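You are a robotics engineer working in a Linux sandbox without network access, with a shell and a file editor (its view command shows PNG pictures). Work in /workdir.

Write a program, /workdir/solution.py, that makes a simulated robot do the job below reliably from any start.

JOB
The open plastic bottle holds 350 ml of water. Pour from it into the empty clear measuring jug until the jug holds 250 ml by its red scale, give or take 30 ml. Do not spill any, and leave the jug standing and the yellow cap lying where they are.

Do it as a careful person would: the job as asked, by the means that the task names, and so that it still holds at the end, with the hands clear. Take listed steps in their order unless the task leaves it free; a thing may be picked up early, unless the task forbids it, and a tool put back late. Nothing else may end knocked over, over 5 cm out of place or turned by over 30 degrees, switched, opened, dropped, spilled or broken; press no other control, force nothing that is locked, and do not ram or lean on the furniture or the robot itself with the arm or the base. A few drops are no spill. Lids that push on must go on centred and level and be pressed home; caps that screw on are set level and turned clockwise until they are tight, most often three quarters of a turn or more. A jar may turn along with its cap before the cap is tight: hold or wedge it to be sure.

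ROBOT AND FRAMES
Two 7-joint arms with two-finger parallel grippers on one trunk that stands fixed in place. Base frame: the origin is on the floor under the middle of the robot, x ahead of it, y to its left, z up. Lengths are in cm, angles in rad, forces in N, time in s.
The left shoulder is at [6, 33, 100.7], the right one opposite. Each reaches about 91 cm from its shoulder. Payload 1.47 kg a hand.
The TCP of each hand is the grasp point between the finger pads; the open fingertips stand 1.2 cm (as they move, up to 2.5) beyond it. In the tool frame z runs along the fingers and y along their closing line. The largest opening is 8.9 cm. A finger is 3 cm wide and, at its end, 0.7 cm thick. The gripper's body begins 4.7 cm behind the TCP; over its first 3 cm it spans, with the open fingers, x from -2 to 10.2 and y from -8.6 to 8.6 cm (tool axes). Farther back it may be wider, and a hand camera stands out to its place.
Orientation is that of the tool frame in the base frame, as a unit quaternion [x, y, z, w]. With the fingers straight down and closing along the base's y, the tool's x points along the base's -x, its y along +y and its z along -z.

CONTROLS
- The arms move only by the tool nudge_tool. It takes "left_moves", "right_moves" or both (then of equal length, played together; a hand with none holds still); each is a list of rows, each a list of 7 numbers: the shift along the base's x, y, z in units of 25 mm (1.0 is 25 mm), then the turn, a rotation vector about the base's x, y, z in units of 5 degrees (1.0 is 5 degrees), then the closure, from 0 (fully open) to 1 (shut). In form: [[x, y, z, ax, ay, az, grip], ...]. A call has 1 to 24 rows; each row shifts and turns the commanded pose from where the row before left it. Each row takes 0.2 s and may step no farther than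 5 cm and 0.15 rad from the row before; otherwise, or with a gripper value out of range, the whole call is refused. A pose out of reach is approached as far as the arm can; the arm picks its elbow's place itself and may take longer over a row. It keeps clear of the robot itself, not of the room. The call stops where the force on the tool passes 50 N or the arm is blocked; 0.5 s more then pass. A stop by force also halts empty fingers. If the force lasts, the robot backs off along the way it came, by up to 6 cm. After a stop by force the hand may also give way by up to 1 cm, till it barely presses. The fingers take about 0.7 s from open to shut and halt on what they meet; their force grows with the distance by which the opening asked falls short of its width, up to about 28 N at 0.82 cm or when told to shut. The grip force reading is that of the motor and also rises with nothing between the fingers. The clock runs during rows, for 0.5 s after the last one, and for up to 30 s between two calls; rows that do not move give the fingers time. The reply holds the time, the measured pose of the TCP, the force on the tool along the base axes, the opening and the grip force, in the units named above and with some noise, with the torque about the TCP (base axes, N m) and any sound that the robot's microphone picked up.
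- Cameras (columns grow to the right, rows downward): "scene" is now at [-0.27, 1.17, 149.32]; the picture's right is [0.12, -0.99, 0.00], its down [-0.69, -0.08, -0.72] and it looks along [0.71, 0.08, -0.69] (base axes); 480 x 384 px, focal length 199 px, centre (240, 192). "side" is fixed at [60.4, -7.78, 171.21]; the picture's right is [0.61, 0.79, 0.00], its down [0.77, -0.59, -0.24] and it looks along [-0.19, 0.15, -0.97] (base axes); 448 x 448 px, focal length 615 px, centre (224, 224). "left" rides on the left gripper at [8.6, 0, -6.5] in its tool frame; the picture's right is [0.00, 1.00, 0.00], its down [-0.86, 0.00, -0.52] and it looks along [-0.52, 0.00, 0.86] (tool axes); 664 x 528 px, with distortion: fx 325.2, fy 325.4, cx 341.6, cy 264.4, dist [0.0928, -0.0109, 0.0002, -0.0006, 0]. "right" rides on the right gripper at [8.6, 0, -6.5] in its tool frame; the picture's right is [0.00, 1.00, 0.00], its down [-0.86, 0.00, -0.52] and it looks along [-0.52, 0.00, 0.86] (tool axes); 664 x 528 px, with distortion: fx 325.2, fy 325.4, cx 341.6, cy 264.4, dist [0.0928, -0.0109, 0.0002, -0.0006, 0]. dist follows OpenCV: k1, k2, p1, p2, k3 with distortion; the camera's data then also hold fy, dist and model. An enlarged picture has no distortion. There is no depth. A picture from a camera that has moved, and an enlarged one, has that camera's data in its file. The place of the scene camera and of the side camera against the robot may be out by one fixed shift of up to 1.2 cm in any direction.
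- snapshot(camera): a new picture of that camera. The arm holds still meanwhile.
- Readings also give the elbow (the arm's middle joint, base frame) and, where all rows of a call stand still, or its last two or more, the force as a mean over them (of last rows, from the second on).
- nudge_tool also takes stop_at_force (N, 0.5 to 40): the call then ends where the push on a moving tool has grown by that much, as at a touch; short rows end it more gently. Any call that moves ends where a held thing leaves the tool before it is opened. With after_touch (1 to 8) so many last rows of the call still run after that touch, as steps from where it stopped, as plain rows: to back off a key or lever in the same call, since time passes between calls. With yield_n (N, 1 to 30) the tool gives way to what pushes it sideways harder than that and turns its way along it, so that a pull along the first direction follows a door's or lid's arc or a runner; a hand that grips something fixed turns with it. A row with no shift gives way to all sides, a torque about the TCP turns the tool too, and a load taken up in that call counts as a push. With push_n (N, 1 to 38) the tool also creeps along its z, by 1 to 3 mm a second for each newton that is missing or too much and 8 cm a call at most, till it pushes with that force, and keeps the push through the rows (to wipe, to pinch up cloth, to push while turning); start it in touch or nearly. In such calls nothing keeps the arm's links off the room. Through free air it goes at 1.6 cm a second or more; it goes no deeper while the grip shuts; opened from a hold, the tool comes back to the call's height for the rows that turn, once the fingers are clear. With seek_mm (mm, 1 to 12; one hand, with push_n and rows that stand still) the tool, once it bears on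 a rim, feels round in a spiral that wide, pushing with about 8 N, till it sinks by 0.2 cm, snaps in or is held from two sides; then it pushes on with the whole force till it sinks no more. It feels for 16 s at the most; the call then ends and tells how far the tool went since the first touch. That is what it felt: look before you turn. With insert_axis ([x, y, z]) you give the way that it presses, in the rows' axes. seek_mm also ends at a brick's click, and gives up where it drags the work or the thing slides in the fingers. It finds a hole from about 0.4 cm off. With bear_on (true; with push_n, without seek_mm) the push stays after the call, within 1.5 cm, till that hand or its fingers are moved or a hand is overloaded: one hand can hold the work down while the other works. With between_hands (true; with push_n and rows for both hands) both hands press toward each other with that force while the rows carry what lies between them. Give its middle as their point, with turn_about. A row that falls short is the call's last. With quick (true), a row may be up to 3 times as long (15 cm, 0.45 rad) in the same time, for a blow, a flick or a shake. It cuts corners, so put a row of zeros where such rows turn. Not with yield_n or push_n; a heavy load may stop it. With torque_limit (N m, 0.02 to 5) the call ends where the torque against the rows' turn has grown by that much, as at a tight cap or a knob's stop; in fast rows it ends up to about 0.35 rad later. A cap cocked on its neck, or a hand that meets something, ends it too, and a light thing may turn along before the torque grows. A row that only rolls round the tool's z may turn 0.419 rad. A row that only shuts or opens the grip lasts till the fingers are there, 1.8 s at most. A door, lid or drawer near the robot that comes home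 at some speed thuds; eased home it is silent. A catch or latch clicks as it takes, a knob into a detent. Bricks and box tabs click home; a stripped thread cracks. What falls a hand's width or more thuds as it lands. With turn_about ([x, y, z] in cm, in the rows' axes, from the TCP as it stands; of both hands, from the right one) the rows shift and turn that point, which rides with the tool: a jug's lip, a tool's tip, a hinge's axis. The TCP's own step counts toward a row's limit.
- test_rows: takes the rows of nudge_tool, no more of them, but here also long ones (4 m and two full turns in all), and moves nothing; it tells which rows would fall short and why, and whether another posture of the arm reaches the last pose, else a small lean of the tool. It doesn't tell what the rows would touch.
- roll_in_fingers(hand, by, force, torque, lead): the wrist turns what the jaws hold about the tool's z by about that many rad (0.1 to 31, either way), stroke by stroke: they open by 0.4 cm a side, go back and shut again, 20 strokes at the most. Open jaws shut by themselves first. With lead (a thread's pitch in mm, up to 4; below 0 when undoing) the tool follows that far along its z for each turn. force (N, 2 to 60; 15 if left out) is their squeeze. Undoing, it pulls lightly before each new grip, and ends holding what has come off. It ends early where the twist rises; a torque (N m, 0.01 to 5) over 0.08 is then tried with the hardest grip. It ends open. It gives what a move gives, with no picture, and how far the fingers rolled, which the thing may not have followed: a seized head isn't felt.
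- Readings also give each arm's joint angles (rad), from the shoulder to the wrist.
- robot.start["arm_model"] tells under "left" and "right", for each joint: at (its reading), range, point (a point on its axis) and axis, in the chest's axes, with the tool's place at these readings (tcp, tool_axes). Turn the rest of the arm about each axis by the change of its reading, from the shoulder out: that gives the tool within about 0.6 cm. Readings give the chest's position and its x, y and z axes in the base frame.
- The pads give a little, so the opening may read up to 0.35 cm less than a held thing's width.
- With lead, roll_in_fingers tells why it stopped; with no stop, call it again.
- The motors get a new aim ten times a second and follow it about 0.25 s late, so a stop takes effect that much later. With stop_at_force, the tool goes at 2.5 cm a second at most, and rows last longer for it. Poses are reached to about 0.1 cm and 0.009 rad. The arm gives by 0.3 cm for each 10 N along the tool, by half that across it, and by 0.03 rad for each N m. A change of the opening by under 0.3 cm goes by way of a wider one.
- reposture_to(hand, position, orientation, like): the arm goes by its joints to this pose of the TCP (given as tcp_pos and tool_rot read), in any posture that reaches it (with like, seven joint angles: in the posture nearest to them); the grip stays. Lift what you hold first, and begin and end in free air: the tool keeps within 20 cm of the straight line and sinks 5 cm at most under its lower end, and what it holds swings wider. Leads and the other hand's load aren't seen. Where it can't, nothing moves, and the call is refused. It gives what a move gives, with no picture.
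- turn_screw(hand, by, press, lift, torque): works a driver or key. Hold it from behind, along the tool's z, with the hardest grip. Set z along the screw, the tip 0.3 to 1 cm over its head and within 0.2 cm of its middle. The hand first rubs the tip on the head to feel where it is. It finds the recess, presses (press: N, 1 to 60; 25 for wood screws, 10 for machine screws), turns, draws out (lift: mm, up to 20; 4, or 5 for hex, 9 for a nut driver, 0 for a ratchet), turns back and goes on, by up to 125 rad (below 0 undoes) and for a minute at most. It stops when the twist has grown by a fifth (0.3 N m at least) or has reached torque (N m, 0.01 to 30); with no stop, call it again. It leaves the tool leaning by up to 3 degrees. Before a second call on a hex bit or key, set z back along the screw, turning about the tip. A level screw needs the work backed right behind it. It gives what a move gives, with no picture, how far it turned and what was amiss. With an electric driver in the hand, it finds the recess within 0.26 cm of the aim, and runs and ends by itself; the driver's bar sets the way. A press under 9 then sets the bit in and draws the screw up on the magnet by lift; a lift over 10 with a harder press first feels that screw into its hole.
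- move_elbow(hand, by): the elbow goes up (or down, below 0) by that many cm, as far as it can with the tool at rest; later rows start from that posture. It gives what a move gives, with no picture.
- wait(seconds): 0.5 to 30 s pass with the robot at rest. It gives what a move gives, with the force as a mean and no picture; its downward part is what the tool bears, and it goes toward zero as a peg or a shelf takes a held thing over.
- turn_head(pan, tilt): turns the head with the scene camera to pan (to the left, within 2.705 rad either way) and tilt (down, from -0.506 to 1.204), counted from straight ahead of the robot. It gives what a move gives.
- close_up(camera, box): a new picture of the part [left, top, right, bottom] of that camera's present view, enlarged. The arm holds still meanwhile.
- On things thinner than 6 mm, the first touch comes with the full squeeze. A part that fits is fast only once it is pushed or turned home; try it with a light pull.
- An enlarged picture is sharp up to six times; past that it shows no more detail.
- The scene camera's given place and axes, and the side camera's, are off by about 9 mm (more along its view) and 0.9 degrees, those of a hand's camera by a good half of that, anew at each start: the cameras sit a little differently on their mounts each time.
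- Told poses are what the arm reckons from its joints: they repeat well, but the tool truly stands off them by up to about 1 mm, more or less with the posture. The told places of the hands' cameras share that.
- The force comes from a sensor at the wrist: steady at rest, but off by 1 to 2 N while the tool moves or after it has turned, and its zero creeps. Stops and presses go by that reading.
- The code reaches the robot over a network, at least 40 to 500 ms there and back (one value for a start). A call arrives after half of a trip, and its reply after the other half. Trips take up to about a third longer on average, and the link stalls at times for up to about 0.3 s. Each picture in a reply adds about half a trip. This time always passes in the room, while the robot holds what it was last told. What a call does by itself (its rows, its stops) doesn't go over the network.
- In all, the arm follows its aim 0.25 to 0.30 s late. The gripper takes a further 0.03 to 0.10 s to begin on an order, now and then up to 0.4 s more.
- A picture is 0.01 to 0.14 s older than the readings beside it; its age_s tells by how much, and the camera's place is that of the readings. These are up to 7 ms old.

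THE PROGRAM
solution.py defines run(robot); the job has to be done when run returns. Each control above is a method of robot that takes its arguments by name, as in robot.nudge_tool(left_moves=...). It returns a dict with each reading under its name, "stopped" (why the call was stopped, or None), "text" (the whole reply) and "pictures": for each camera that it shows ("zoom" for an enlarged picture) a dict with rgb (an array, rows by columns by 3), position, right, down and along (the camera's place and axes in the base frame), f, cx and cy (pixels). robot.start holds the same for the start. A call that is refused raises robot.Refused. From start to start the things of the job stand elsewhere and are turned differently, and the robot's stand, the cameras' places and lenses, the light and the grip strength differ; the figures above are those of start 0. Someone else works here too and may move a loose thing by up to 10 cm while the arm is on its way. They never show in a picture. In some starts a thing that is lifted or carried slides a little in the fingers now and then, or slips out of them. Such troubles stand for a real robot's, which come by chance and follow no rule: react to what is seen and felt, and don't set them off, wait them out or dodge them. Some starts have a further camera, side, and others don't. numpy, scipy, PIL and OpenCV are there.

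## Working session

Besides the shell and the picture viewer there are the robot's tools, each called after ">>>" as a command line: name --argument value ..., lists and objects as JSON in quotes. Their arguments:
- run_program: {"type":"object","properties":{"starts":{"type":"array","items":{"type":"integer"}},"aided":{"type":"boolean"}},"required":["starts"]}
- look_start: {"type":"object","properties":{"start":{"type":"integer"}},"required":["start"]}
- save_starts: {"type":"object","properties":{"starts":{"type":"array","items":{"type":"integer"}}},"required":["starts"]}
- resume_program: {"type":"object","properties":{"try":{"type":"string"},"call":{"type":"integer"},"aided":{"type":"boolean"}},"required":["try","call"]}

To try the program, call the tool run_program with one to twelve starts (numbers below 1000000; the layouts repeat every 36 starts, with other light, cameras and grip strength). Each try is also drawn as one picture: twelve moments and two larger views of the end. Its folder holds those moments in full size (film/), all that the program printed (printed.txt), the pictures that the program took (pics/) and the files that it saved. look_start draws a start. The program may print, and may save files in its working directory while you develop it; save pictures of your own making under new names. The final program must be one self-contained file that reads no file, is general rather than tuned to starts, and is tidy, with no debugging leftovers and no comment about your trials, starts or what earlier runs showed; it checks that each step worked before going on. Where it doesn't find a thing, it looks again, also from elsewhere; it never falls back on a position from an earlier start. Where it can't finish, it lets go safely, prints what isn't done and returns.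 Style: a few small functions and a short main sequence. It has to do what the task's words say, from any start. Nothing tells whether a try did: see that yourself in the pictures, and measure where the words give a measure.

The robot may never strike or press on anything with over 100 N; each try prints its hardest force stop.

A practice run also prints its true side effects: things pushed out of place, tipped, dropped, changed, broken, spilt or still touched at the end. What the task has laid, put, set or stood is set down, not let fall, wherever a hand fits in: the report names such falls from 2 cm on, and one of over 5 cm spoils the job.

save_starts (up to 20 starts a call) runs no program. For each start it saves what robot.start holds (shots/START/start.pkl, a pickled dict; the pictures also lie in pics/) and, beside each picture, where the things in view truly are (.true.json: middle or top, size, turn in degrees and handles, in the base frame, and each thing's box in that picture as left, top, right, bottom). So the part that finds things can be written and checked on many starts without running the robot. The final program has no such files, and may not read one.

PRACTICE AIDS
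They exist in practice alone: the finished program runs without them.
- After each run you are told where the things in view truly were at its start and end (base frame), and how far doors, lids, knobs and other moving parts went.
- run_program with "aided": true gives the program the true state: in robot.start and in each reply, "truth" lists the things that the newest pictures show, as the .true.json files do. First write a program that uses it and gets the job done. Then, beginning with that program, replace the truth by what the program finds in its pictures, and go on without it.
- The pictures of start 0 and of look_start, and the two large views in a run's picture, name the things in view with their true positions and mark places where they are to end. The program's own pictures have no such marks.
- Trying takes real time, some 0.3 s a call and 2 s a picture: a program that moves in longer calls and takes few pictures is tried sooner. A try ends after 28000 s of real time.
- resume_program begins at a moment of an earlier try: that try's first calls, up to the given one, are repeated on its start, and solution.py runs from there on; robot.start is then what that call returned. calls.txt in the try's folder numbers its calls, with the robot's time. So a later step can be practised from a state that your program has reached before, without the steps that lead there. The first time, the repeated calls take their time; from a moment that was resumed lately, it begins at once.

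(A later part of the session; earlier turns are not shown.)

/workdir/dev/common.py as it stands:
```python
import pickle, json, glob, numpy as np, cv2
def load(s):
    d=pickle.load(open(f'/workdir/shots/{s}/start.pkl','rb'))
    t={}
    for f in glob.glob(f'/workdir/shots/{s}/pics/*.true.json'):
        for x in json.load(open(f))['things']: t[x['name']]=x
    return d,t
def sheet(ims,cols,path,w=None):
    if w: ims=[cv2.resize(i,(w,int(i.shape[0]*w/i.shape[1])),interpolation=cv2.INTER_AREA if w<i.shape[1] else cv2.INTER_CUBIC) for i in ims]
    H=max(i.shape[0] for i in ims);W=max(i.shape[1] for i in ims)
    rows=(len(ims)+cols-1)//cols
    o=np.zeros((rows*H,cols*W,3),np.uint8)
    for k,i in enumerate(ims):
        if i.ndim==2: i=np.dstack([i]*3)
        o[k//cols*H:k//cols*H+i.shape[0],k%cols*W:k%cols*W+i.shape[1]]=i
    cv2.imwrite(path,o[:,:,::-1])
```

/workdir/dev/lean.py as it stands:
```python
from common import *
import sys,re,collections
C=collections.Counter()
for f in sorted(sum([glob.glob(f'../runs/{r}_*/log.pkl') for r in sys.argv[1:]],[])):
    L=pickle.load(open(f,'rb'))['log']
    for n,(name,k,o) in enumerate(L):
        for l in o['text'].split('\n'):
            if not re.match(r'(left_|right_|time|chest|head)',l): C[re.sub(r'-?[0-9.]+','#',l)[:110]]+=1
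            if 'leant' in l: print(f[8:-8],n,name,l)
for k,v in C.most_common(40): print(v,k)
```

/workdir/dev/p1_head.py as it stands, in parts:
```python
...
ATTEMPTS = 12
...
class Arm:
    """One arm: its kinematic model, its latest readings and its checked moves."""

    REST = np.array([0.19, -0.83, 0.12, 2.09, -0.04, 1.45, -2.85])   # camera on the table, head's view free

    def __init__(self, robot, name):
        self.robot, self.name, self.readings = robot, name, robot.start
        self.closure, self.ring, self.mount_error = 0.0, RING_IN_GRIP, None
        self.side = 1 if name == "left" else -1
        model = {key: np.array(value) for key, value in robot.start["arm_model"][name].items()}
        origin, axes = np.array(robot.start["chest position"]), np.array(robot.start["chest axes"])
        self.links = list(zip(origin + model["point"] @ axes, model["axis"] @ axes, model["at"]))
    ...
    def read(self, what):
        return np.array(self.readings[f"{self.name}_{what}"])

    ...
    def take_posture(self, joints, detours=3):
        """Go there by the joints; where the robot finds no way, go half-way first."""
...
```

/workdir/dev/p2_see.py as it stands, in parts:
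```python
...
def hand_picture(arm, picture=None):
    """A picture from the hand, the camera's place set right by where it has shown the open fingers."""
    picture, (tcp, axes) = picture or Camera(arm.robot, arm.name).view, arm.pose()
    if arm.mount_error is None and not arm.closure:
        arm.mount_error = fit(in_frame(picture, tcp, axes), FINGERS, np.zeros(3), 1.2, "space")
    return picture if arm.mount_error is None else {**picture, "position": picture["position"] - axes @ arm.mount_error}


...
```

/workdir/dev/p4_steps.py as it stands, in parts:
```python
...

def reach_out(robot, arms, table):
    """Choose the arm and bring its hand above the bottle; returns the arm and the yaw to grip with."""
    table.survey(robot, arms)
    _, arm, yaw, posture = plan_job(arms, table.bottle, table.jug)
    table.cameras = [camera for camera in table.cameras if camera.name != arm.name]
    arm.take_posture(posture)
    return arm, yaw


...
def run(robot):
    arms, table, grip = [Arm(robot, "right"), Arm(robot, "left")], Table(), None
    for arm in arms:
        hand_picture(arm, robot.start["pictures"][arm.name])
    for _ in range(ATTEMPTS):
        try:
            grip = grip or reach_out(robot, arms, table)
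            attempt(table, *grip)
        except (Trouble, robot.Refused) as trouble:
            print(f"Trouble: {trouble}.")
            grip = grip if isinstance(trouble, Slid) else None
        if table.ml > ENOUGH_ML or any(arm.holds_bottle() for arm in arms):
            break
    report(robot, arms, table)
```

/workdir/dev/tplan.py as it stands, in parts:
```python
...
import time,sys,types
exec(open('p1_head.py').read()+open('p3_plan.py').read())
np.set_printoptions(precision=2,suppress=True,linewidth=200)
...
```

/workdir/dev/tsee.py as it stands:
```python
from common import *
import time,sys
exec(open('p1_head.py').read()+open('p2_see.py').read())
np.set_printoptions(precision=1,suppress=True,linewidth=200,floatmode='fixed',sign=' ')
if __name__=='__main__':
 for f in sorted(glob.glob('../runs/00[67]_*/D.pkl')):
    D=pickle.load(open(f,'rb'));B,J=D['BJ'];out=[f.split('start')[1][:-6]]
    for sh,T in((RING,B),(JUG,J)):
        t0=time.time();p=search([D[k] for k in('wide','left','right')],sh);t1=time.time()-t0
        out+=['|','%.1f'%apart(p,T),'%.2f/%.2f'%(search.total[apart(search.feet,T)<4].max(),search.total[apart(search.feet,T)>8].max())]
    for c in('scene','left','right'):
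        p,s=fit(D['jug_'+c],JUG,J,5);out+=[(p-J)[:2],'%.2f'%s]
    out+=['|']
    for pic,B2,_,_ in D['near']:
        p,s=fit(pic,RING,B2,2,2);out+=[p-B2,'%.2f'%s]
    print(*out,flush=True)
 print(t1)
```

```bash
cd /workdir/dev; python - <<'E'
from tsee import *
np.set_printoptions(precision=2,suppress=True)
d=load(0)[0]
for n in('left','right'): print(np.array(d['arm_model'][n]['range']).T)
for s in range(36):
    d=load(s)[0];print(s,np.array(d['left_joint angles']),np.array(d['right_joint angles']),np.array(d['left_elbow']),np.array(d['right_elbow']))
E
```

```text
[[-3.05 -2.02 -3.05 -0.05 -3.05 -1.66 -3.05]
 [ 3.05  2.06  3.05  3.16  3.05  3.11  3.05]]
[[-3.05 -2.02 -3.05 -0.05 -3.05 -1.66 -3.05]
 [ 3.05  2.06  3.05  3.16  3.05  3.11  3.05]]
0 [ 0.91 -0.33 -0.26  1.80 -0.08  1.66 -2.48] [ 1.08 -0.41 -0.39  1.78 -0.15  1.74 -2.45] [   4.18   37.49  130.11] [  4.30 -40.40 129.50]
1 [ 1.22 -0.78 -0.43  1.92 -0.31  1.94 -2.35] [ 0.70 -0.16 -0.04  1.55 -0.01  1.75 -2.48] [   2.10   49.91  124.89] [  6.49 -32.79 130.50]
2 [ 1.07 -0.46 -0.39  1.96 -0.17  1.61 -2.43] [ 0.92 -0.31 -0.25  1.87 -0.08  1.57 -2.46] [   3.58   41.59  129.10] [  4.60 -37.11 130.21]
3 [ 1.13 -0.45 -0.42  1.64 -0.19  1.91 -2.46] [ 1.18 -0.36 -0.46  1.64 -0.16  1.83 -2.44] [   4.30   41.58  129.21] [  5.79 -39.49 129.81]
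4 [ 1.03 -0.58 -0.37  1.98 -0.20  1.70 -2.45] [ 1.03 -0.26 -0.35  1.53 -0.09  1.86 -2.48] [   1.51   44.19  127.92] [  6.10 -36.30 130.31]
5 [ 1.05 -0.32 -0.36  1.68 -0.12  1.76 -2.46] [ 1.22 -0.49 -0.47  1.68 -0.22  1.89 -2.42] [   5.39   37.88  130.08] [  4.89 -42.80 128.79]
6 [ 0.83 -0.26 -0.16  1.82 -0.04  1.58 -2.47] [ 1.22 -0.63 -0.44  1.74 -0.28  1.97 -2.40] [   5.00   35.41  130.41] [  3.41 -46.40 127.21]
7 [ 1.24 -0.43 -0.50  1.79 -0.20  1.73 -2.39] [ 1.19 -0.44 -0.46  1.72 -0.20  1.82 -2.42] [   5.69   41.49  129.21] [  5.10 -41.50 129.21]
8 [ 1.32 -0.75 -0.51  2.00 -0.35  1.82 -2.30] [ 0.60 -0.15  0.06  1.59  0.01  1.70 -2.48] [   4.30   49.79  125.20] [  6.49 -32.29 130.51]
9 [ 1.19 -0.45 -0.46  1.81 -0.20  1.74 -2.40] [ 1.07 -0.39 -0.38  1.86 -0.14  1.65 -2.44] [   4.99   41.71  129.09] [  4.51 -39.91 129.61]
10 [-0.10  0.22 -0.67  1.33  0.14  1.64  2.39] [ 1.09 -0.50 -0.40  1.86 -0.19  1.74 -2.44] [  15.99   37.30  128.40] [  3.31 -42.60 128.71]
11 [ 1.10 -0.49 -0.41  1.93 -0.19  1.67 -2.43] [ 0.90 -0.25 -0.24  1.61 -0.06  1.77 -2.49] [   3.50   42.61  128.81] [  5.60 -35.60 130.40]
12 [ 0.56 -0.24  0.02  1.58  0.01  1.80 -2.56] [ 1.17 -0.41 -0.45  1.83 -0.17  1.69 -2.41] [   4.31   33.91  130.40] [  5.20 -40.71 129.41]
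13 [ 1.14 -0.45 -0.43  1.79 -0.18  1.76 -2.43] [ 1.13 -0.34 -0.42  1.65 -0.14  1.80 -2.44] [   4.38   41.61  129.18] [  5.69 -38.49 129.90]
14 [ 1.27 -0.56 -0.48  1.71 -0.27  1.93 -2.38] [ 0.72 -0.18 -0.08  1.52 -0.02  1.80 -2.50] [   4.91   44.89  127.90] [  6.31 -33.29 130.50]
15 [ 0.79 -0.37 -0.18  1.80 -0.07  1.70 -2.53] [ 1.04 -0.28 -0.36  1.55 -0.10  1.85 -2.48] [   2.60   37.79  129.90] [  5.92 -36.90 130.22]
16 [ 0.61 -0.10  0.07  1.50  0.01  1.75 -2.46] [ 1.22 -0.62 -0.44  1.77 -0.27  1.93 -2.39] [   7.60   31.51  130.40] [  3.50 -46.20 127.31]
17 [ 1.04 -0.30 -0.36  1.60 -0.11  1.82 -2.47] [ 1.12 -0.52 -0.43  1.99 -0.21  1.63 -2.41] [   5.60   37.30  130.10] [  3.49 -43.33 128.51]
18 [ 0.99 -0.40 -0.33  1.91 -0.13  1.60 -2.46] [ 1.06 -0.41 -0.38  1.92 -0.15  1.61 -2.44] [   3.70   39.62  129.60] [  4.11 -40.30 129.49]
19 [ 1.07 -0.32 -0.38  1.59 -0.12  1.85 -2.47] [ 1.01 -0.27 -0.33  1.58 -0.09  1.82 -2.48] [   5.52   37.98  130.01] [  5.78 -36.50 130.31]
20 [ 0.71 -0.19 -0.06  1.61 -0.01  1.72 -2.49] [ 1.24 -0.55 -0.48  1.83 -0.25  1.79 -2.38] [   5.80   33.49  130.50] [  4.72 -44.41 128.21]
21 [ 0.63 -0.04  0.08  1.41  0.01  1.77 -2.43] [ 1.16 -0.74 -0.39  1.85 -0.29  1.98 -2.40] [   8.99   30.31  130.20] [  1.31 -48.69 125.60]
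22 [ 0.89 -0.23 -0.24  1.53 -0.06  1.83 -2.50] [ 1.19 -0.55 -0.44  1.68 -0.24  1.96 -2.42] [   5.90   35.10  130.41] [  4.02 -44.20 128.20]
23 [ 1.44 -0.52 -0.59  1.71 -0.29  1.86 -2.31] [ 0.93 -0.30 -0.26  1.85 -0.07  1.58 -2.46] [   7.50   44.09  128.33] [  4.81 -36.79 130.19]
24 [ 1.03 -0.37 -0.35  1.80 -0.13  1.68 -2.45] [ 1.17 -0.36 -0.45  1.60 -0.16  1.86 -2.44] [   4.49   38.99  129.81] [  5.80 -39.40 129.80]
25 [ 0.90 -0.33 -0.25  1.79 -0.08  1.67 -2.48] [ 1.11 -0.48 -0.42  1.99 -0.19  1.60 -2.41] [   4.10   37.52  130.10] [  3.90 -42.30 128.90]
26 [ 1.21 -0.59 -0.47  1.93 -0.26  1.75 -2.38] [ 1.06 -0.41 -0.38  1.90 -0.14  1.62 -2.44] [   3.80   45.31  127.72] [  4.21 -40.09 129.50]
27 [ 0.82 -0.21 -0.16  1.59 -0.04  1.76 -2.49] [ 1.16 -0.47 -0.44  1.88 -0.20  1.70 -2.41] [   5.91   34.41  130.41] [  4.41 -42.19 129.00]
28 [ 1.04 -0.31 -0.37  1.59 -0.11  1.84 -2.48] [ 1.05 -0.46 -0.38  1.98 -0.17  1.59 -2.44] [   5.51   37.58  130.09] [  3.40 -41.51 129.11]
29 [ 0.48 -0.54  0.10  1.76  0.05  1.91 -2.56] [ 0.58 -0.13  0.06  1.46  0.01  1.81 -2.50] [ -3.61  37.40 128.50] [  7.02 -32.00 130.41]
30 [ 1.13 -0.43 -0.42  1.91 -0.17  1.63 -2.42] [ 1.18 -0.37 -0.46  1.64 -0.16  1.83 -2.43] [   4.50   41.10  129.29] [  5.80 -39.50 129.69]
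31 [ 1.01 -0.66 -0.37  2.09 -0.23  1.68 -2.45] [ 0.83 -0.26 -0.18  1.74 -0.05  1.66 -2.48] [ -0.02  45.99 126.77] [  4.91 -35.60 130.31]
32 [ 1.05 -0.28 -0.36  1.60 -0.10  1.80 -2.46] [ 1.17 -0.33 -0.45  1.57 -0.15  1.87 -2.45] [   5.91   36.90  130.21] [  6.09 -38.50 129.90]
33 [ 0.66 -0.14  0.02  1.60  0.00  1.68 -2.46] [ 1.19 -0.53 -0.45  1.72 -0.23  1.90 -2.42] [   6.81   32.20  130.40] [  4.20 -43.70 128.40]
34 [ 0.93 -0.39 -0.28  1.84 -0.10  1.67 -2.48] [ 0.93 -0.28 -0.25  1.80 -0.07  1.61 -2.46] [   3.40   39.02  129.71] [  5.10 -36.29 130.30]
35 [ 1.24 -0.41 -0.49  1.68 -0.20  1.83 -2.41] [ 1.19 -0.42 -0.46  1.75 -0.18  1.77 -2.42] [   5.92   40.99  129.40] [  5.21 -41.10 129.31]
```

```bash
cd /workdir/dev; python r1.py 2>&1 | head -40
```

```text
[  34.13   24.13  122.87] [[  6.01  33.00 100.69]
 [  6.01  33.00 100.69]
 [-15.22  37.08 120.46]
 [-11.89  35.79 124.31]
 [ 16.89  26.17 141.98]
 [ 16.89  26.17 141.98]
 [ 27.66  24.06 136.37]]
[ 0.10 -0.84  0.16  2.09  0.01  1.45 -2.90] [-12.32  34.01 124.13] [-12.30 -34.02 124.12] [  16.82   25.81  141.94]
[ 0.00 -0.85  0.20  2.09  0.07  1.45 -2.96] [-12.66  31.96 123.85] [-12.64 -31.97 123.85] [  16.73   25.36  141.89]
[-0.10 -0.87  0.24  2.09  0.13  1.46 -3.02] [-12.85  29.86 123.51] [-12.83 -29.87 123.51] [  16.67   24.90  141.86]
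old [  30.29    0.00   26.15   25.14   18.53  111.67] [  49.89    3.48   59.52   55.87   26.73  125.74] 3.4763122829143
new [ 30.29  -0.19  25.27  25.35  21.67 111.95] [  49.89    2.66   59.52   56.64   25.51  125.30] 2.660735090109945
newvia [ 30.29  -3.05  25.26  25.35  21.67 111.95] [  49.89    0.00   59.52   56.64   25.51  125.30] 0.0
013_start29 {'right rep': 36.0, 'right work': 34.9, 'left rep': 32.0}
013_start35 {'left rep': 35.8, 'left work': 32.0, 'right rep': 32.0}
013_start65 {'right rep': 36.0, 'right work': 34.9, 'left rep': 32.0}
013_start72 {'right rep': 37.4, 'right work': 37.4, 'left rep': 31.9}
013_start73 {'left rep': 38.2, 'left work': 34.1, 'right rep': 32.0}
013_start74 {'left rep': 37.6, 'left work': 38.0, 'right rep': 32.0}
013_start75 {'right rep': 33.1, 'right work': 27.0, 'left rep': 32.0}
013_start76 {'right rep': 36.4, 'right work': 34.5, 'left rep': 32.0}
013_start77 {'left rep': 37.2, 'left work': 36.0, 'right rep': 31.9}
013_start79 {'right rep': 37.8, 'right work': 31.1, 'left rep': 31.9}
013_start80 {'right rep': 36.8, 'right work': 35.7, 'left rep': 32.0}
013_start81 {'right rep': 34.5, 'right work': 32.7, 'left rep': 32.0}
015_start145 {'left rep': 38.0, 'left work': 34.4, 'right rep': 32.0}
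015_start147 {'right rep': 33.0, 'right work': 27.7, 'left rep': 32.0}
015_start153 {'right rep': 34.5, 'right work': 32.5, 'left rep': 32.0}
015_start154 {'right rep': 34.8, 'right work': 34.0, 'left rep': 32.0}
015_start155 {'right rep': 33.0, 'right work': 28.0, 'left rep': 32.0}
015_start157 {'left rep': 36.4, 'left work': 32.2, 'right rep': 32.0}
015_start160 {'right rep': 36.0, 'right work': 33.4, 'left rep': 31.9}
015_start166 {'left rep': 36.8, 'left work': 32.8, 'right rep': 32.0}
015_start173 {'right rep': 36.1, 'right work': 34.8, 'left rep': 32.0}
015_start175 {'left rep': 34.1, 'left work': 30.5, 'right rep': 32.0}
015_start178 {'left rep': 36.0, 'left work': 35.3, 'right rep': 32.0}
015_start179 {'left rep': 35.6, 'left work': 34.7, 'right rep': 32.0}
```

```bash
cd /workdir/dev; mkdir -p bak3; cp p?_*.py bak3/; python - <<'E'
import re
p='p1_head.py';s=open(p).read()
s=s.replace("REST = np.array([0.19, -0.83, 0.12, 2.09, -0.04, 1.45, -2.85])","REST = np.array([0.0, -0.85, 0.2, 2.09, 0.07, 1.45, -2.96])")
open(p,'w').write(s)
p='p4_steps.py';s=open(p).read()
s=s.replace('''def reach_out(robot, arms, table):''','''def get_ready(arm):
    """Set the hand's camera right, and turn the elbow in so that it won't swing out as the arm draws back."""
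    hand_picture(arm, arm.robot.start["pictures"][arm.name])
    with suppress(Trouble, arm.robot.Refused):
        arm.take_posture(np.where([1, 0, 1, 0, 1, 0, 1], arm.REST, arm.read("joint angles")))


def reach_out(robot, arms, table):''')
s=s.replace('''        hand_picture(arm, robot.start["pictures"][arm.name])
    for _ in range(ATTEMPTS)''','''        get_ready(arm)
    for _ in range(ATTEMPTS)''')
open(p,'w').write(s)
E
cat > mk.sh <<'E'
#!/bin/bash
# mk.sh final | log | extra
cd /workdir/dev; cat p1_head.py p2_see.py p3_plan.py p4_steps.py > ../solution.py
if [ "$1" != final ]; then cat dev_tail.py >> ../solution.py; [ "$1" = extra ] && echo "EXTRA = True" >> ../solution.py || echo "EXTRA = False" >> ../solution.py
else sed -i '/fit\.score=/d;/read_level\.info=/d' ../solution.py; fi
python -c "exec(open('/workdir/solution.py').read())" && wc -l ../solution.py
E
./mk.sh log; diff bak3/p4_steps.py p4_steps.py
```

```text
886 ../solution.py
49a50,56
> def get_ready(arm):
>     """Set the hand's camera right, and turn the elbow in so that it won't swing out as the arm draws back."""
>     hand_picture(arm, arm.robot.start["pictures"][arm.name])
>     with suppress(Trouble, arm.robot.Refused):
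>         arm.take_posture(np.where([1, 0, 1, 0, 1, 0, 1], arm.REST, arm.read("joint angles")))
> 
> 
227c234
<         hand_picture(arm, robot.start["pictures"][arm.name])
---
>         get_ready(arm)
```

>>> run_program --starts '[209,245,190,181,182,188,201,211]'

```text
start 209: the program ran to its end; ended at 170 s after 159 calls; force stops 0; side effects: none; picture: runs/016_start209/film.png
truly, at the start (base frame, cm): water bottle middle [58.1, 0.6, 85.6], turned 85.0 degrees; measuring jug middle [75.3, 12.3, 82.2], turned -103.0 degrees
truly, at the end (base frame, cm): water bottle middle [58.1, 0.8, 85.6], turned 78.0 degrees; measuring jug middle [75.3, 12.3, 82.2], turned -103.0 degrees
 15   7.2 plan_job right cost 0.00 yaw 0.58 [57.96  0.68] [75.38 13.77]
Done: the jug was last seen to hold 252 ml of the 250 ml asked for.
levels 227 227 227 229 236 260 252 q4 1.13 FINAL 260 260 262

start 245: the program ran to its end; ended at 197 s after 164 calls; force stops 0; side effects: none; picture: runs/016_start245/film.png
truly, at the start (base frame, cm): water bottle middle [58.1, 0.6, 85.6], turned 85.0 degrees; measuring jug middle [75.3, 12.3, 82.2], turned -103.0 degrees
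truly, at the end (base frame, cm): water bottle middle [58.3, 0.6, 85.6], turned 84.0 degrees; measuring jug middle [75.3, 12.3, 82.2], turned -103.0 degrees
 15   7.7 plan_job right cost 0.08 yaw 0.56 [59.18  0.11] [77.05 13.31]
Done: the jug was last seen to hold 250 ml of the 250 ml asked for.
levels 215 234 236 241 241 245 250 q4 1.13 FINAL 260 260 262

start 190: the program ran to its end; ended at 186 s after 194 calls; force stops 0; side effects: none; picture: runs/016_start190/film.png
truly, at the start (base frame, cm): water bottle middle [64.5, 6.8, 85.6], turned 102.0 degrees; measuring jug middle [80.0, -18.7, 82.2], turned 37.0 degrees
truly, at the end (base frame, cm): water bottle middle [63.0, 5.4, 85.6], turned 108.0 degrees; measuring jug middle [80.0, -18.7, 82.2], turned 37.0 degrees
 15   7.6 plan_job right cost 0.70 yaw 0.59 [65.1   6.78] [ 79.49 -19.91]
Done: the jug was last seen to hold 248 ml of the 250 ml asked for.
levels 171 201 231 234 241 248 248 q4 1.82 FINAL 248 243 245

start 181: the program ran to its end; ended at 209 s after 210 calls; force stops 0; side effects: none; picture: runs/016_start181/film.png
truly, at the start (base frame, cm): water bottle middle [43.7, 3.4, 85.6], turned -24.0 degrees; measuring jug middle [75.2, 25.5, 82.2], turned -28.0 degrees
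truly, at the end (base frame, cm): water bottle middle [44.0, 3.4, 85.6], turned -25.0 degrees; measuring jug middle [75.2, 25.5, 82.2], turned -28.0 degrees
 15   8.0 plan_job left cost 1.73 yaw -0.16 [43.59  3.65] [73.62 26.57]
Trouble: the bottle has slid 2.5 cm in the fingers.
Done: the jug was last seen to hold 255 ml of the 250 ml asked for.
levels 180 194 220 236 241 245 255 q4 1.97 FINAL 250 255 255

start 182: the program ran to its end; ended at 290 s after 206 calls; force stops 0; side effects: none; picture: runs/016_start182/film.png
truly, at the start (base frame, cm): water bottle middle [39.0, -5.7, 85.6], turned -59.0 degrees; measuring jug middle [78.4, 13.9, 82.2], turned -118.0 degrees; lid middle [51.1, -8.6, 75.6], turned -135.0 degrees
truly, at the end (base frame, cm): water bottle middle [39.2, -5.5, 85.6], turned -59.0 degrees; measuring jug middle [78.4, 13.9, 82.2], turned -118.0 degrees
 15   9.5 plan_job left cost 0.60 yaw -0.36 [39.83 -6.32] [79.24 15.17]
Done: the jug was last seen to hold 255 ml of the 250 ml asked for.
levels 224 224 238 238 241 243 255 q4 1.68 FINAL 252 250 245

start 188: the program ran to its end; ended at 242 s after 179 calls; force stops 0; side effects: none; picture: runs/016_start188/film.png
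truly, at the start (base frame, cm): water bottle middle [55.9, 0.9, 85.6], turned 77.0 degrees; measuring jug middle [73.4, 21.1, 82.2], turned 129.0 degrees
truly, at the end (base frame, cm): water bottle middle [54.9, 0.6, 85.6], turned 79.0 degrees; measuring jug middle [73.4, 21.1, 82.2], turned 129.0 degrees
 15   8.6 plan_job right cost 0.65 yaw 0.59 [56.73  1.16] [75.25 20.71]
Trouble: the bottle has slid 3.1 cm in the fingers.
Done: the jug was last seen to hold 257 ml of the 250 ml asked for.
levels 220 234 238 241 241 248 257 q4 0.99 FINAL 257 262 267

start 201: the program ran to its end; ended at 153 s after 144 calls; force stops 0; side effects: none; picture: runs/016_start201/film.png
truly, at the start (base frame, cm): water bottle middle [69.9, -34.7, 85.6], turned 103.0 degrees; measuring jug middle [88.2, -3.6, 82.2], turned 58.0 degrees
truly, at the end (base frame, cm): water bottle middle [70.0, -34.9, 85.6], turned 103.0 degrees; measuring jug middle [88.2, -3.6, 82.2], turned 58.0 degrees
 15   8.2 plan_job right cost 0.42 yaw -0.02 [ 69.34 -34.51] [87.35 -4.75]
Done: the jug was last seen to hold 252 ml of the 250 ml asked for.
levels 180 203 222 234 241 248 252 q4 1.09 FINAL 252 243 243

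start 211: the program ran to its end; ended at 265 s after 191 calls; force stops 0; side effects: none; picture: runs/016_start211/film.png
truly, at the start (base frame, cm): water bottle middle [71.0, -2.8, 85.6], turned -44.0 degrees; measuring jug middle [78.7, 19.9, 82.2], turned -43.0 degrees
truly, at the end (base frame, cm): water bottle middle [71.0, -3.2, 85.6], turned -45.0 degrees; measuring jug middle [78.7, 19.9, 82.2], turned -43.0 degrees
 15   9.2 plan_job left cost 0.72 yaw -0.51 [71.68 -3.6 ] [78.24 20.14]
Done: the jug was last seen to hold 248 ml of the 250 ml asked for.
levels 213 231 234 234 238 248 248 q4 1.88 FINAL 250 243 252
```

```bash
cd /workdir/dev; python lean.py 016; cat ../runs/016_start190/log.txt | tail -50; cat ../runs/016_start190/printed.txt
```

```text
484 # times; it has an f, cx and cy of its own
381 taken
220 right joints allow a turn about the tool's z of: [#, #]
160 left joints allow a turn about the tool's z of: [#, #]
6 stopped in row # (right hand): the force on the tool changed by as much as was asked; the commanded pose now l
4 stopped in row # (left hand): the force on the tool changed by as much as was asked; the commanded pose now li
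134 126.6 watch tilt 61.8 g -103 R [-0.   -0.05 -0.1 ] 0.66 J [ 79.32 -18.98  75.  ] 0.57 ml 248 [ 2.   -0.58  1.28  1.73  3.54]
136 132.0 see_hold [ 0.4  0.  10.4] 5.92 [-0.6  1.8  1.3] [ 71.92 -38.74  89.02] [ 0.26  0.81 -0.22  2.07  0.44 -1.04  0.02]
137 132.0 fit JUG table 12 [ 79.07 -19.01  75.  ] 0.57 
139 133.7 see_hold [ 0.4  0.  10.4] 5.92 [-1.2  1.7  0.7] [ 71.92 -38.75  88.92] [ 0.26  0.82 -0.22  2.06  0.44 -1.05  0.03]
140 133.7 fit JUG table 12 [ 79.07 -19.07  75.  ] 0.57 
142 135.8 see_hold [ 0.4  0.  10.4] 5.92 [-0.8  1.7  1.3] [ 67.42 -36.18  89.04] [ 0.26  0.73 -0.2   2.26  0.33 -1.17  0.07]
143 135.8 fit JUG table 12 [ 79.07 -18.98  75.  ] 0.59 
145 137.9 fit FING space 3.0 [ -3.8   -2.31 -10.97] 0.09 MISS
145 137.9 see_hold [ 0.4  0.  10.4] 5.92 [-1.1  1.4  0.8] [ 63.13 -33.75  89.07] [ 0.26  0.67 -0.18  2.43  0.23 -1.29  0.1 ]
146 137.9 fit JUG table 12 [ 79.01 -19.07  75.  ] 0.55 
148 140.3 fit FING space 3.0 [ -0.08  -0.24 -10.54] 0.31 MISS
148 140.3 see_hold [ 0.4  0.  10.4] 5.92 [-1.7  1.7  0.7] [ 58.62 -31.18  88.94] [ 0.27  0.63 -0.17  2.58  0.15 -1.4   0.11]
149 140.3 fit JUG table 12 [ 79.04 -19.07  75.  ] 0.60 
151 142.7 fit FING space 3.0 [ -0.09  -0.16 -10.54] 0.31 MISS
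151 142.7 see_hold [ 0.4  0.  10.4] 5.92 [-1.   1.2  1. ] [ 58.28 -26.03  89.03] [ 0.34  0.63 -0.12  2.57  0.18 -1.41  0.08]
152 142.7 fit JUG table 12 [ 79.16 -19.01  75.  ] 0.58 
154 145.2 fit FING space 3.0 [ -0.03  -0.2  -10.57] 0.31 MISS
154 145.2 see_hold [ 0.4  0.  10.4] 5.92 [-2.  1.  1.] [ 57.74 -20.72  89.02] [ 0.39  0.63 -0.08  2.56  0.18 -1.4   0.05]
155 145.2 fit JUG table 12 [ 79.16 -18.92  75.  ] 0.50 
157 147.7 fit FING space 3.0 [ -0.09  -0.22 -10.54] 0.31 MISS
157 147.7 see_hold [ 0.4  0.  10.4] 5.92 [-1.6  1.6  0.7] [ 57.37 -15.48  88.97] [ 0.46  0.64 -0.04  2.52  0.2  -1.38  0.02]
158 147.7 fit JUG table 12 [ 79.01 -19.07  75.  ] 0.46 
160 150.2 fit FING space 3.0 [ -0.75  -0.22 -11.53] 0.74 
160 150.2 see_hold [-0.75 -0.22  8.37] 5.92 [-2.1  1.   0.6] [ 56.98 -10.26  88.99] [ 0.5   0.65  0.    2.47  0.18 -1.35  0.  ]
161 150.2 fit FING space 3.0 [ -0.92  -0.29 -11.79] 0.76 
161 150.2 see_hold [-0.92 -0.29  8.11] 5.92 [-2.1  1.   0.6] [ 56.98 -10.26  88.99] [ 0.5   0.65  0.    2.47  0.18 -1.35  0.  ]
162 150.2 fit JUG table 12 [ 79.28 -19.1   75.  ] 0.49 
164 153.3 fit FING space 3.0 [ -0.98  -0.22 -11.78] 0.73 
164 153.3 see_hold [-0.98 -0.22  8.12] 5.92 [-2.   1.3  0.6] [58.8  -9.31 91.24] [ 0.53  0.43 -0.    2.48  0.24 -0.95 -0.09]
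165 153.3 fit JUG table 12 [ 79.37 -19.01  75.  ] 0.38 
167 155.9 fit FING space 3.0 [ -0.96  -0.24 -11.85] 0.74 
167 155.9 see_hold [-0.96 -0.24  8.05] 5.92 [-1.1  0.8  0.8] [60.79 -3.88 91.3 ] [ 0.54  0.5   0.02  2.33  0.19 -0.88 -0.1 ]
168 155.9 fit JUG table 12 [ 79.13 -19.1   75.  ] 0.48 
170 158.4 fit FING space 3.0 [ -0.95  -0.19 -11.84] 0.73 
170 158.4 see_hold [-0.95 -0.19  8.06] 5.92 [-1.4  0.8  0.8] [62.57  1.31 91.16] [ 0.55  0.58  0.04  2.17  0.13 -0.81 -0.11]
171 158.4 fit JUG table 12 [ 79.01 -19.07  75.  ] 0.59 
173 161.1 fit FING space 3.0 [ -0.95  -0.19 -11.83] 0.74 
173 161.1 see_hold [-0.95 -0.19  8.07] 5.92 [-1.4  0.8  0.7] [64.32  6.69 91.23] [ 0.56  0.67  0.07  2.    0.07 -0.71 -0.11]
174 161.1 fit FING space 3.0 [ -0.98  -0.14 -11.78] 0.74 
174 161.1 see_hold [-0.98 -0.14  8.12] 5.92 [-1.4  0.8  0.7] [64.32  6.69 91.23] [ 0.56  0.67  0.07  2.    0.07 -0.71 -0.11]
   STOP 176 nudge_tool stopped in row 17 (right hand): the force on the tool changed by as much as was asked; the commanded pose now lies on the row's line, as far along as 
186 177.9 fit RING table 5 [63.97  5.03 75.  ] 0.71 
187 177.9 fit RING table 5 [63.82  5.26 75.  ] 0.77 
188 177.9 fit RING table 5 [63.31  5.51 75.  ] 0.73 
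189 177.9 fit JUG table 5 [ 79.17 -20.37  75.  ] 0.57 
190 177.9 fit JUG table 5 [ 79.45 -19.67  75.  ] 0.58 
191 177.9 fit JUG table 5 [ 80.06 -19.88  75.  ] 0.54 
192 177.9 fit JUG table 4 [ 80.03 -19.8   75.  ] 0.53 
193 177.9 fit JUG table 4 [ 79.64 -19.86  75.  ] 0.63 
194 177.9 fit JUG table 4 [ 79.88 -20.04  75.  ] 0.63 
 15   7.6 plan_job right cost 0.70 yaw 0.59 [65.1   6.78] [ 79.49 -19.91]
Done: the jug was last seen to hold 248 ml of the 250 ml asked for.
levels 171 201 231 234 241 248 248 q4 1.82 FINAL 248 243 245 
```

View /workdir/runs/016_start190/film.png

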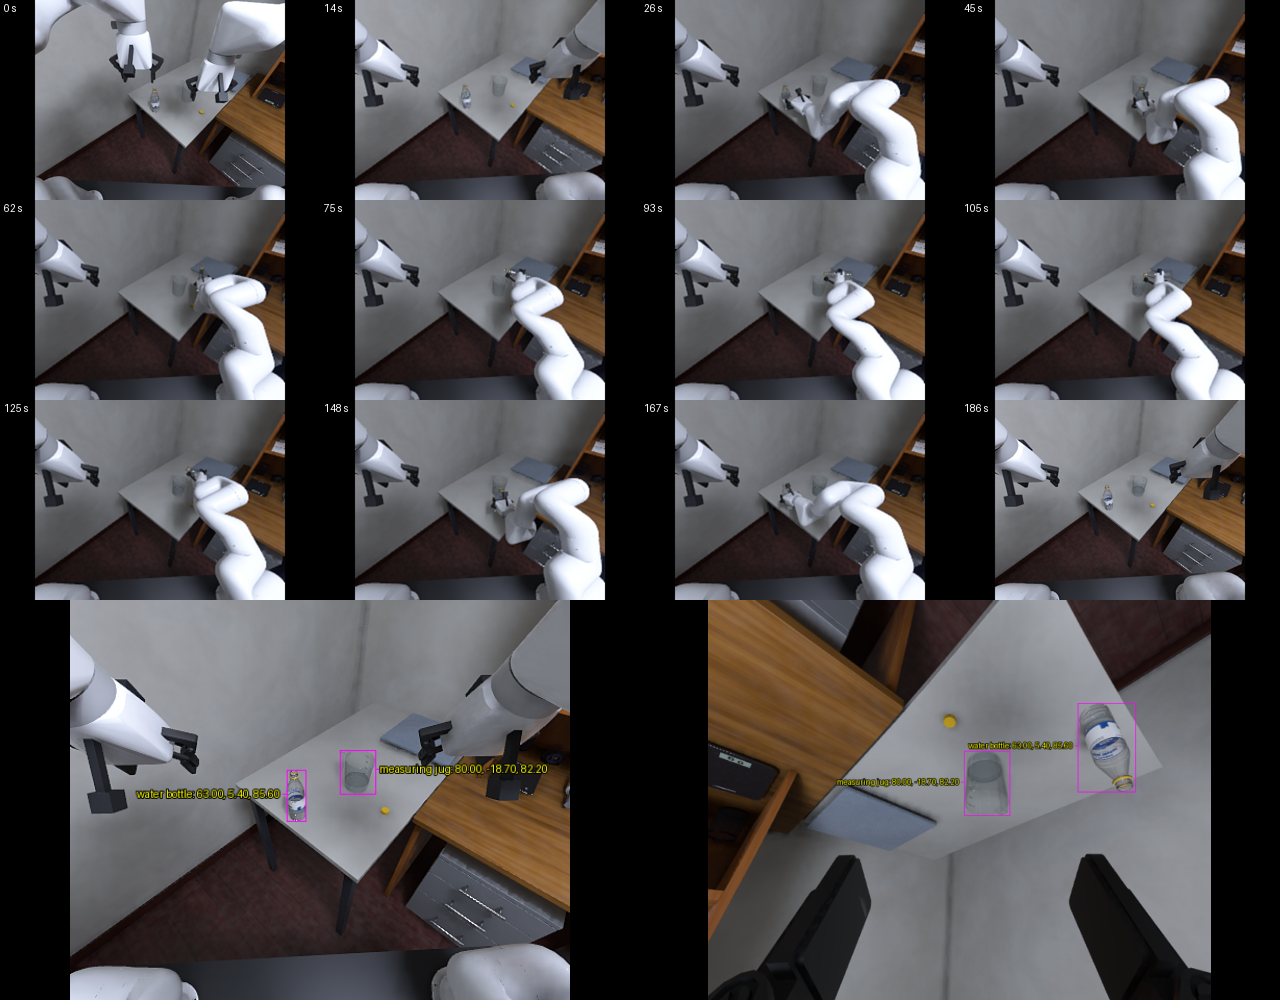

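```bash
cd /workdir/dev; cat show.py; python - <<'E'
from common import *
np.set_printoptions(precision=2,suppress=True)
L=pickle.load(open('../runs/016_start190/log.pkl','rb'))['log']
for n,(name,k,o) in enumerate(L):
    if n>155 and 'right_tcp_pos' in o: print(n,name,o['right_tcp_pos'],o['right_wrist_force'],o['right_wrist_torque'],o['right_grip_width'],list(o['pictures']))
E
python show.py 3 016s190:139,157,160,171,173,174; grep -h INHAND ../runs/01[0-4]*/printed.txt | head -80
```

```text
from common import *
import sys
ims=[]
for a in sys.argv[2:]:
    r,ii=a.split(':');L=pickle.load(open(glob.glob(f'../runs/{r.replace("s","_start")}/log.pkl')[0],'rb'))['log']
    for i in ii.split(','):
        im=list(L[int(i)][2]['pictures'].values())[0]['rgb'].copy();cv2.putText(im,f'{r}:{i}',(5,20),0,.7,(255,0,0),2);ims.append(im)
c=int(sys.argv[1]);sheet(ims,c,'../pics/a.png',w=min(664,1800//c))
156 nudge_tool [57.37, -15.48, 88.97] [-1.6, 1.6, 0.7] [-0.3, 0.22, -0.24] 5.92 []
159 nudge_tool [56.98, -10.26, 88.99] [-2.1, 1.0, 0.6] [-0.32, 0.18, -0.19] 5.92 []
163 nudge_tool [58.8, -9.31, 91.24] [-2.0, 1.3, 0.6] [-0.35, 0.09, -0.25] 5.92 []
166 nudge_tool [60.79, -3.88, 91.3] [-1.1, 0.8, 0.8] [-0.35, 0.16, -0.16] 5.92 []
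169 nudge_tool [62.57, 1.31, 91.16] [-1.4, 0.8, 0.8] [-0.39, 0.14, -0.19] 5.92 []
172 nudge_tool [64.32, 6.69, 91.23] [-1.4, 0.8, 0.7] [-0.39, 0.11, -0.21] 5.92 []
175 nudge_tool [64.52, 6.64, 91.32] [-2.0, 0.7, 0.5] [-0.38, 0.06, -0.24] 5.92 []
176 nudge_tool [64.53, 6.7, 86.87] [-0.1, 0.3, -0.2] [0.02, -0.03, -0.03] 5.92 []
177 nudge_tool [64.52, 6.69, 86.9] [-0.5, 0.1, 0.6] [0.0, -0.02, -0.04] 8.88 []
178 nudge_tool [55.6, 0.77, 108.49] [-0.3, 0.1, -0.1] [0.01, -0.02, -0.05] 8.88 []
179 reposture_to [34.23, -24.17, 122.8] [2.7, -0.2, -1.7] [0.25, 0.33, 0.0] 8.88 []
180 reposture_to [34.23, -24.19, 122.78] [2.7, -0.4, -1.7] [0.28, 0.32, 0.01] 8.88 []
181 turn_head [34.24, -24.19, 122.78] [2.6, -0.5, -1.8] [0.3, 0.3, 0.03] 8.88 []
   INHAND 24 [ 0.5 -0.3  0. ] 1
   INHAND 67 [ 0.4 -0.1 -0.5] 78
   INHAND 23 [ 0.1 -0.   0.1] 0
   INHAND 23 [ 0.6  0.  -0. ] 0
   INHAND 24 [ 0.7  0.  -2.5] 0
   INHAND 41 [ 0.6  0.  -0. ] 0
   INHAND 68 [ 0.3 -0.  -1. ] 37
   INHAND 131 [-0.  -0.  -1.8] 6
   INHAND 23 [ 0.2 -0.  -0. ] 0
   INHAND 140 [ 0.1  0.1 -0.5] 2
   INHAND 23 [0.4 0.  0. ] 0
   INHAND 23 [ 0.2  0.  -0.1] 0
   INHAND 23 [0.4 0.1 0.1] 0
   INHAND 24 [ 0.7 -0.1 -0. ] 0
   INHAND 25 [ 0.8 -0.  -4.1] 1
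   INHAND 42 [ 0.8 -0.1 -0. ] 0
   INHAND 43 [ 0.7 -0.  -3.1] 0
   INHAND 60 [ 0.8 -0.  -0. ] 0
   INHAND 91 [ 0.5 -0.  -0.8] 49
   INHAND 177 [ 0.2 -0.  -1.5] 4
   INHAND 23 [ 0.5  0.1 -0. ] 0
   INHAND 23 [ 0.5 -0.1 -0.1] 0
   INHAND 24 [ 0.4 -0.  -0. ] 0
   INHAND 36 [ 0.3 -0.  -0.7] 2
   INHAND 42 [ 0.2  0.  -1.3] 4
   INHAND 127 [ 0.  -0.  -1.8] 5
   INHAND 139 [-0.1  0.  -2.3] 1
   INHAND 23 [ 0.4 -0.1 -0. ] 0
   INHAND 24 [0.5 0.1 0.1] 0
   INHAND 23 [ 0.5 -0.1 -0. ] 0
   INHAND 23 [ 0.3 -0.1  0. ] 0
   INHAND 24 [ 0.3 -0.2 -2.8] 1
   INHAND 41 [ 0.3 -0.1  0.1] 0
   INHAND 64 [ 0.1 -0.1 -0.6] 13
   INHAND 135 [-0.3 -0.2 -2.1] 6
   INHAND 23 [0.3 0.1 0. ] 0
   INHAND 130 [ 0.2  0.1 -0.5] 2
   INHAND 24 [ 0.3 -0.   0. ] 0
   INHAND 24 [ 0.7 -0.   0.1] 0
   INHAND 23 [ 0.2 -0.   0. ] 0
   INHAND 23 [ 0.6  0.  -0. ] 0
   INHAND 45 [ 0.4 -0.  -0.9] 4
   INHAND 138 [ 0.2 -0.  -1.4] 2
   INHAND 24 [ 0.4 -0.  -0. ] 0
   INHAND 24 [ 0.3  0.  -0. ] 0
   INHAND 23 [0.  0.  0.1] 0
   INHAND 97 [-0.3  0.  -0.4] 1
   INHAND 23 [ 0.6 -0.1  0. ] 0
   INHAND 113 [ 0.  -0.1 -1.1] 4
   INHAND 132 [-0.  -0.2 -1.6] 4
   INHAND 23 [ 0.3 -0.   0.1] 0
   INHAND 23 [ 0.7 -0.1  0.1] 0
   INHAND 62 [ 0.5  0.1 -0.6] 71
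   INHAND 126 [ 0.3 -0.  -1.4] 4
   INHAND 23 [ 0.3 -0.  -0.1] 0
   INHAND 23 [ 0.4 -0.   0. ] 0
   INHAND 23 [0.7 0.  0.1] 0
   INHAND 24 [ 1.7 -0.  -4.3] 1
   INHAND 40 [ 0.7 -0.1 -0. ] 0
   INHAND 52 [ 0.5  0.1 -0.6] 2
   INHAND 62 [ 0.5 -0.  -1.1] 25
   INHAND 137 [ 0.2  0.  -1.6] 5
   INHAND 142 [ 0.2  0.  -2.2] 1
   INHAND 23 [ 0.5 -0.  -0.1] 0
   INHAND 23 [0.2 0.  0. ] 0
   INHAND 24 [ 0.3 -0.1 -4.9] 0
   INHAND 40 [ 0.3 -0.1  0.1] 0
   INHAND 136 [-0.1 -0.1 -0.5] 1
   INHAND 23 [ 0.2 -0.  -0. ] 0
   INHAND 23 [ 0.7 -0.  -0.1] 0
   INHAND 23 [0.2 0.1 0.1] 0
   INHAND 24 [ 0.1 -0.  -2.2] 0
   INHAND 40 [0.1 0.  0.1] 0
   INHAND 23 [ 0.1  0.  -0. ] 0
   INHAND 60 [-0.1  0.1 -0.6] 82
   INHAND 23 [0.5 0.1 0.1] 0
   INHAND 24 [ 0.4  0.1 -4.4] 0
   INHAND 40 [ 0.5  0.1 -0. ] 0
   INHAND 40 [0.3 0.  0. ] 0
   INHAND 40 [ 0.5 -0.1 -0. ] 0
```

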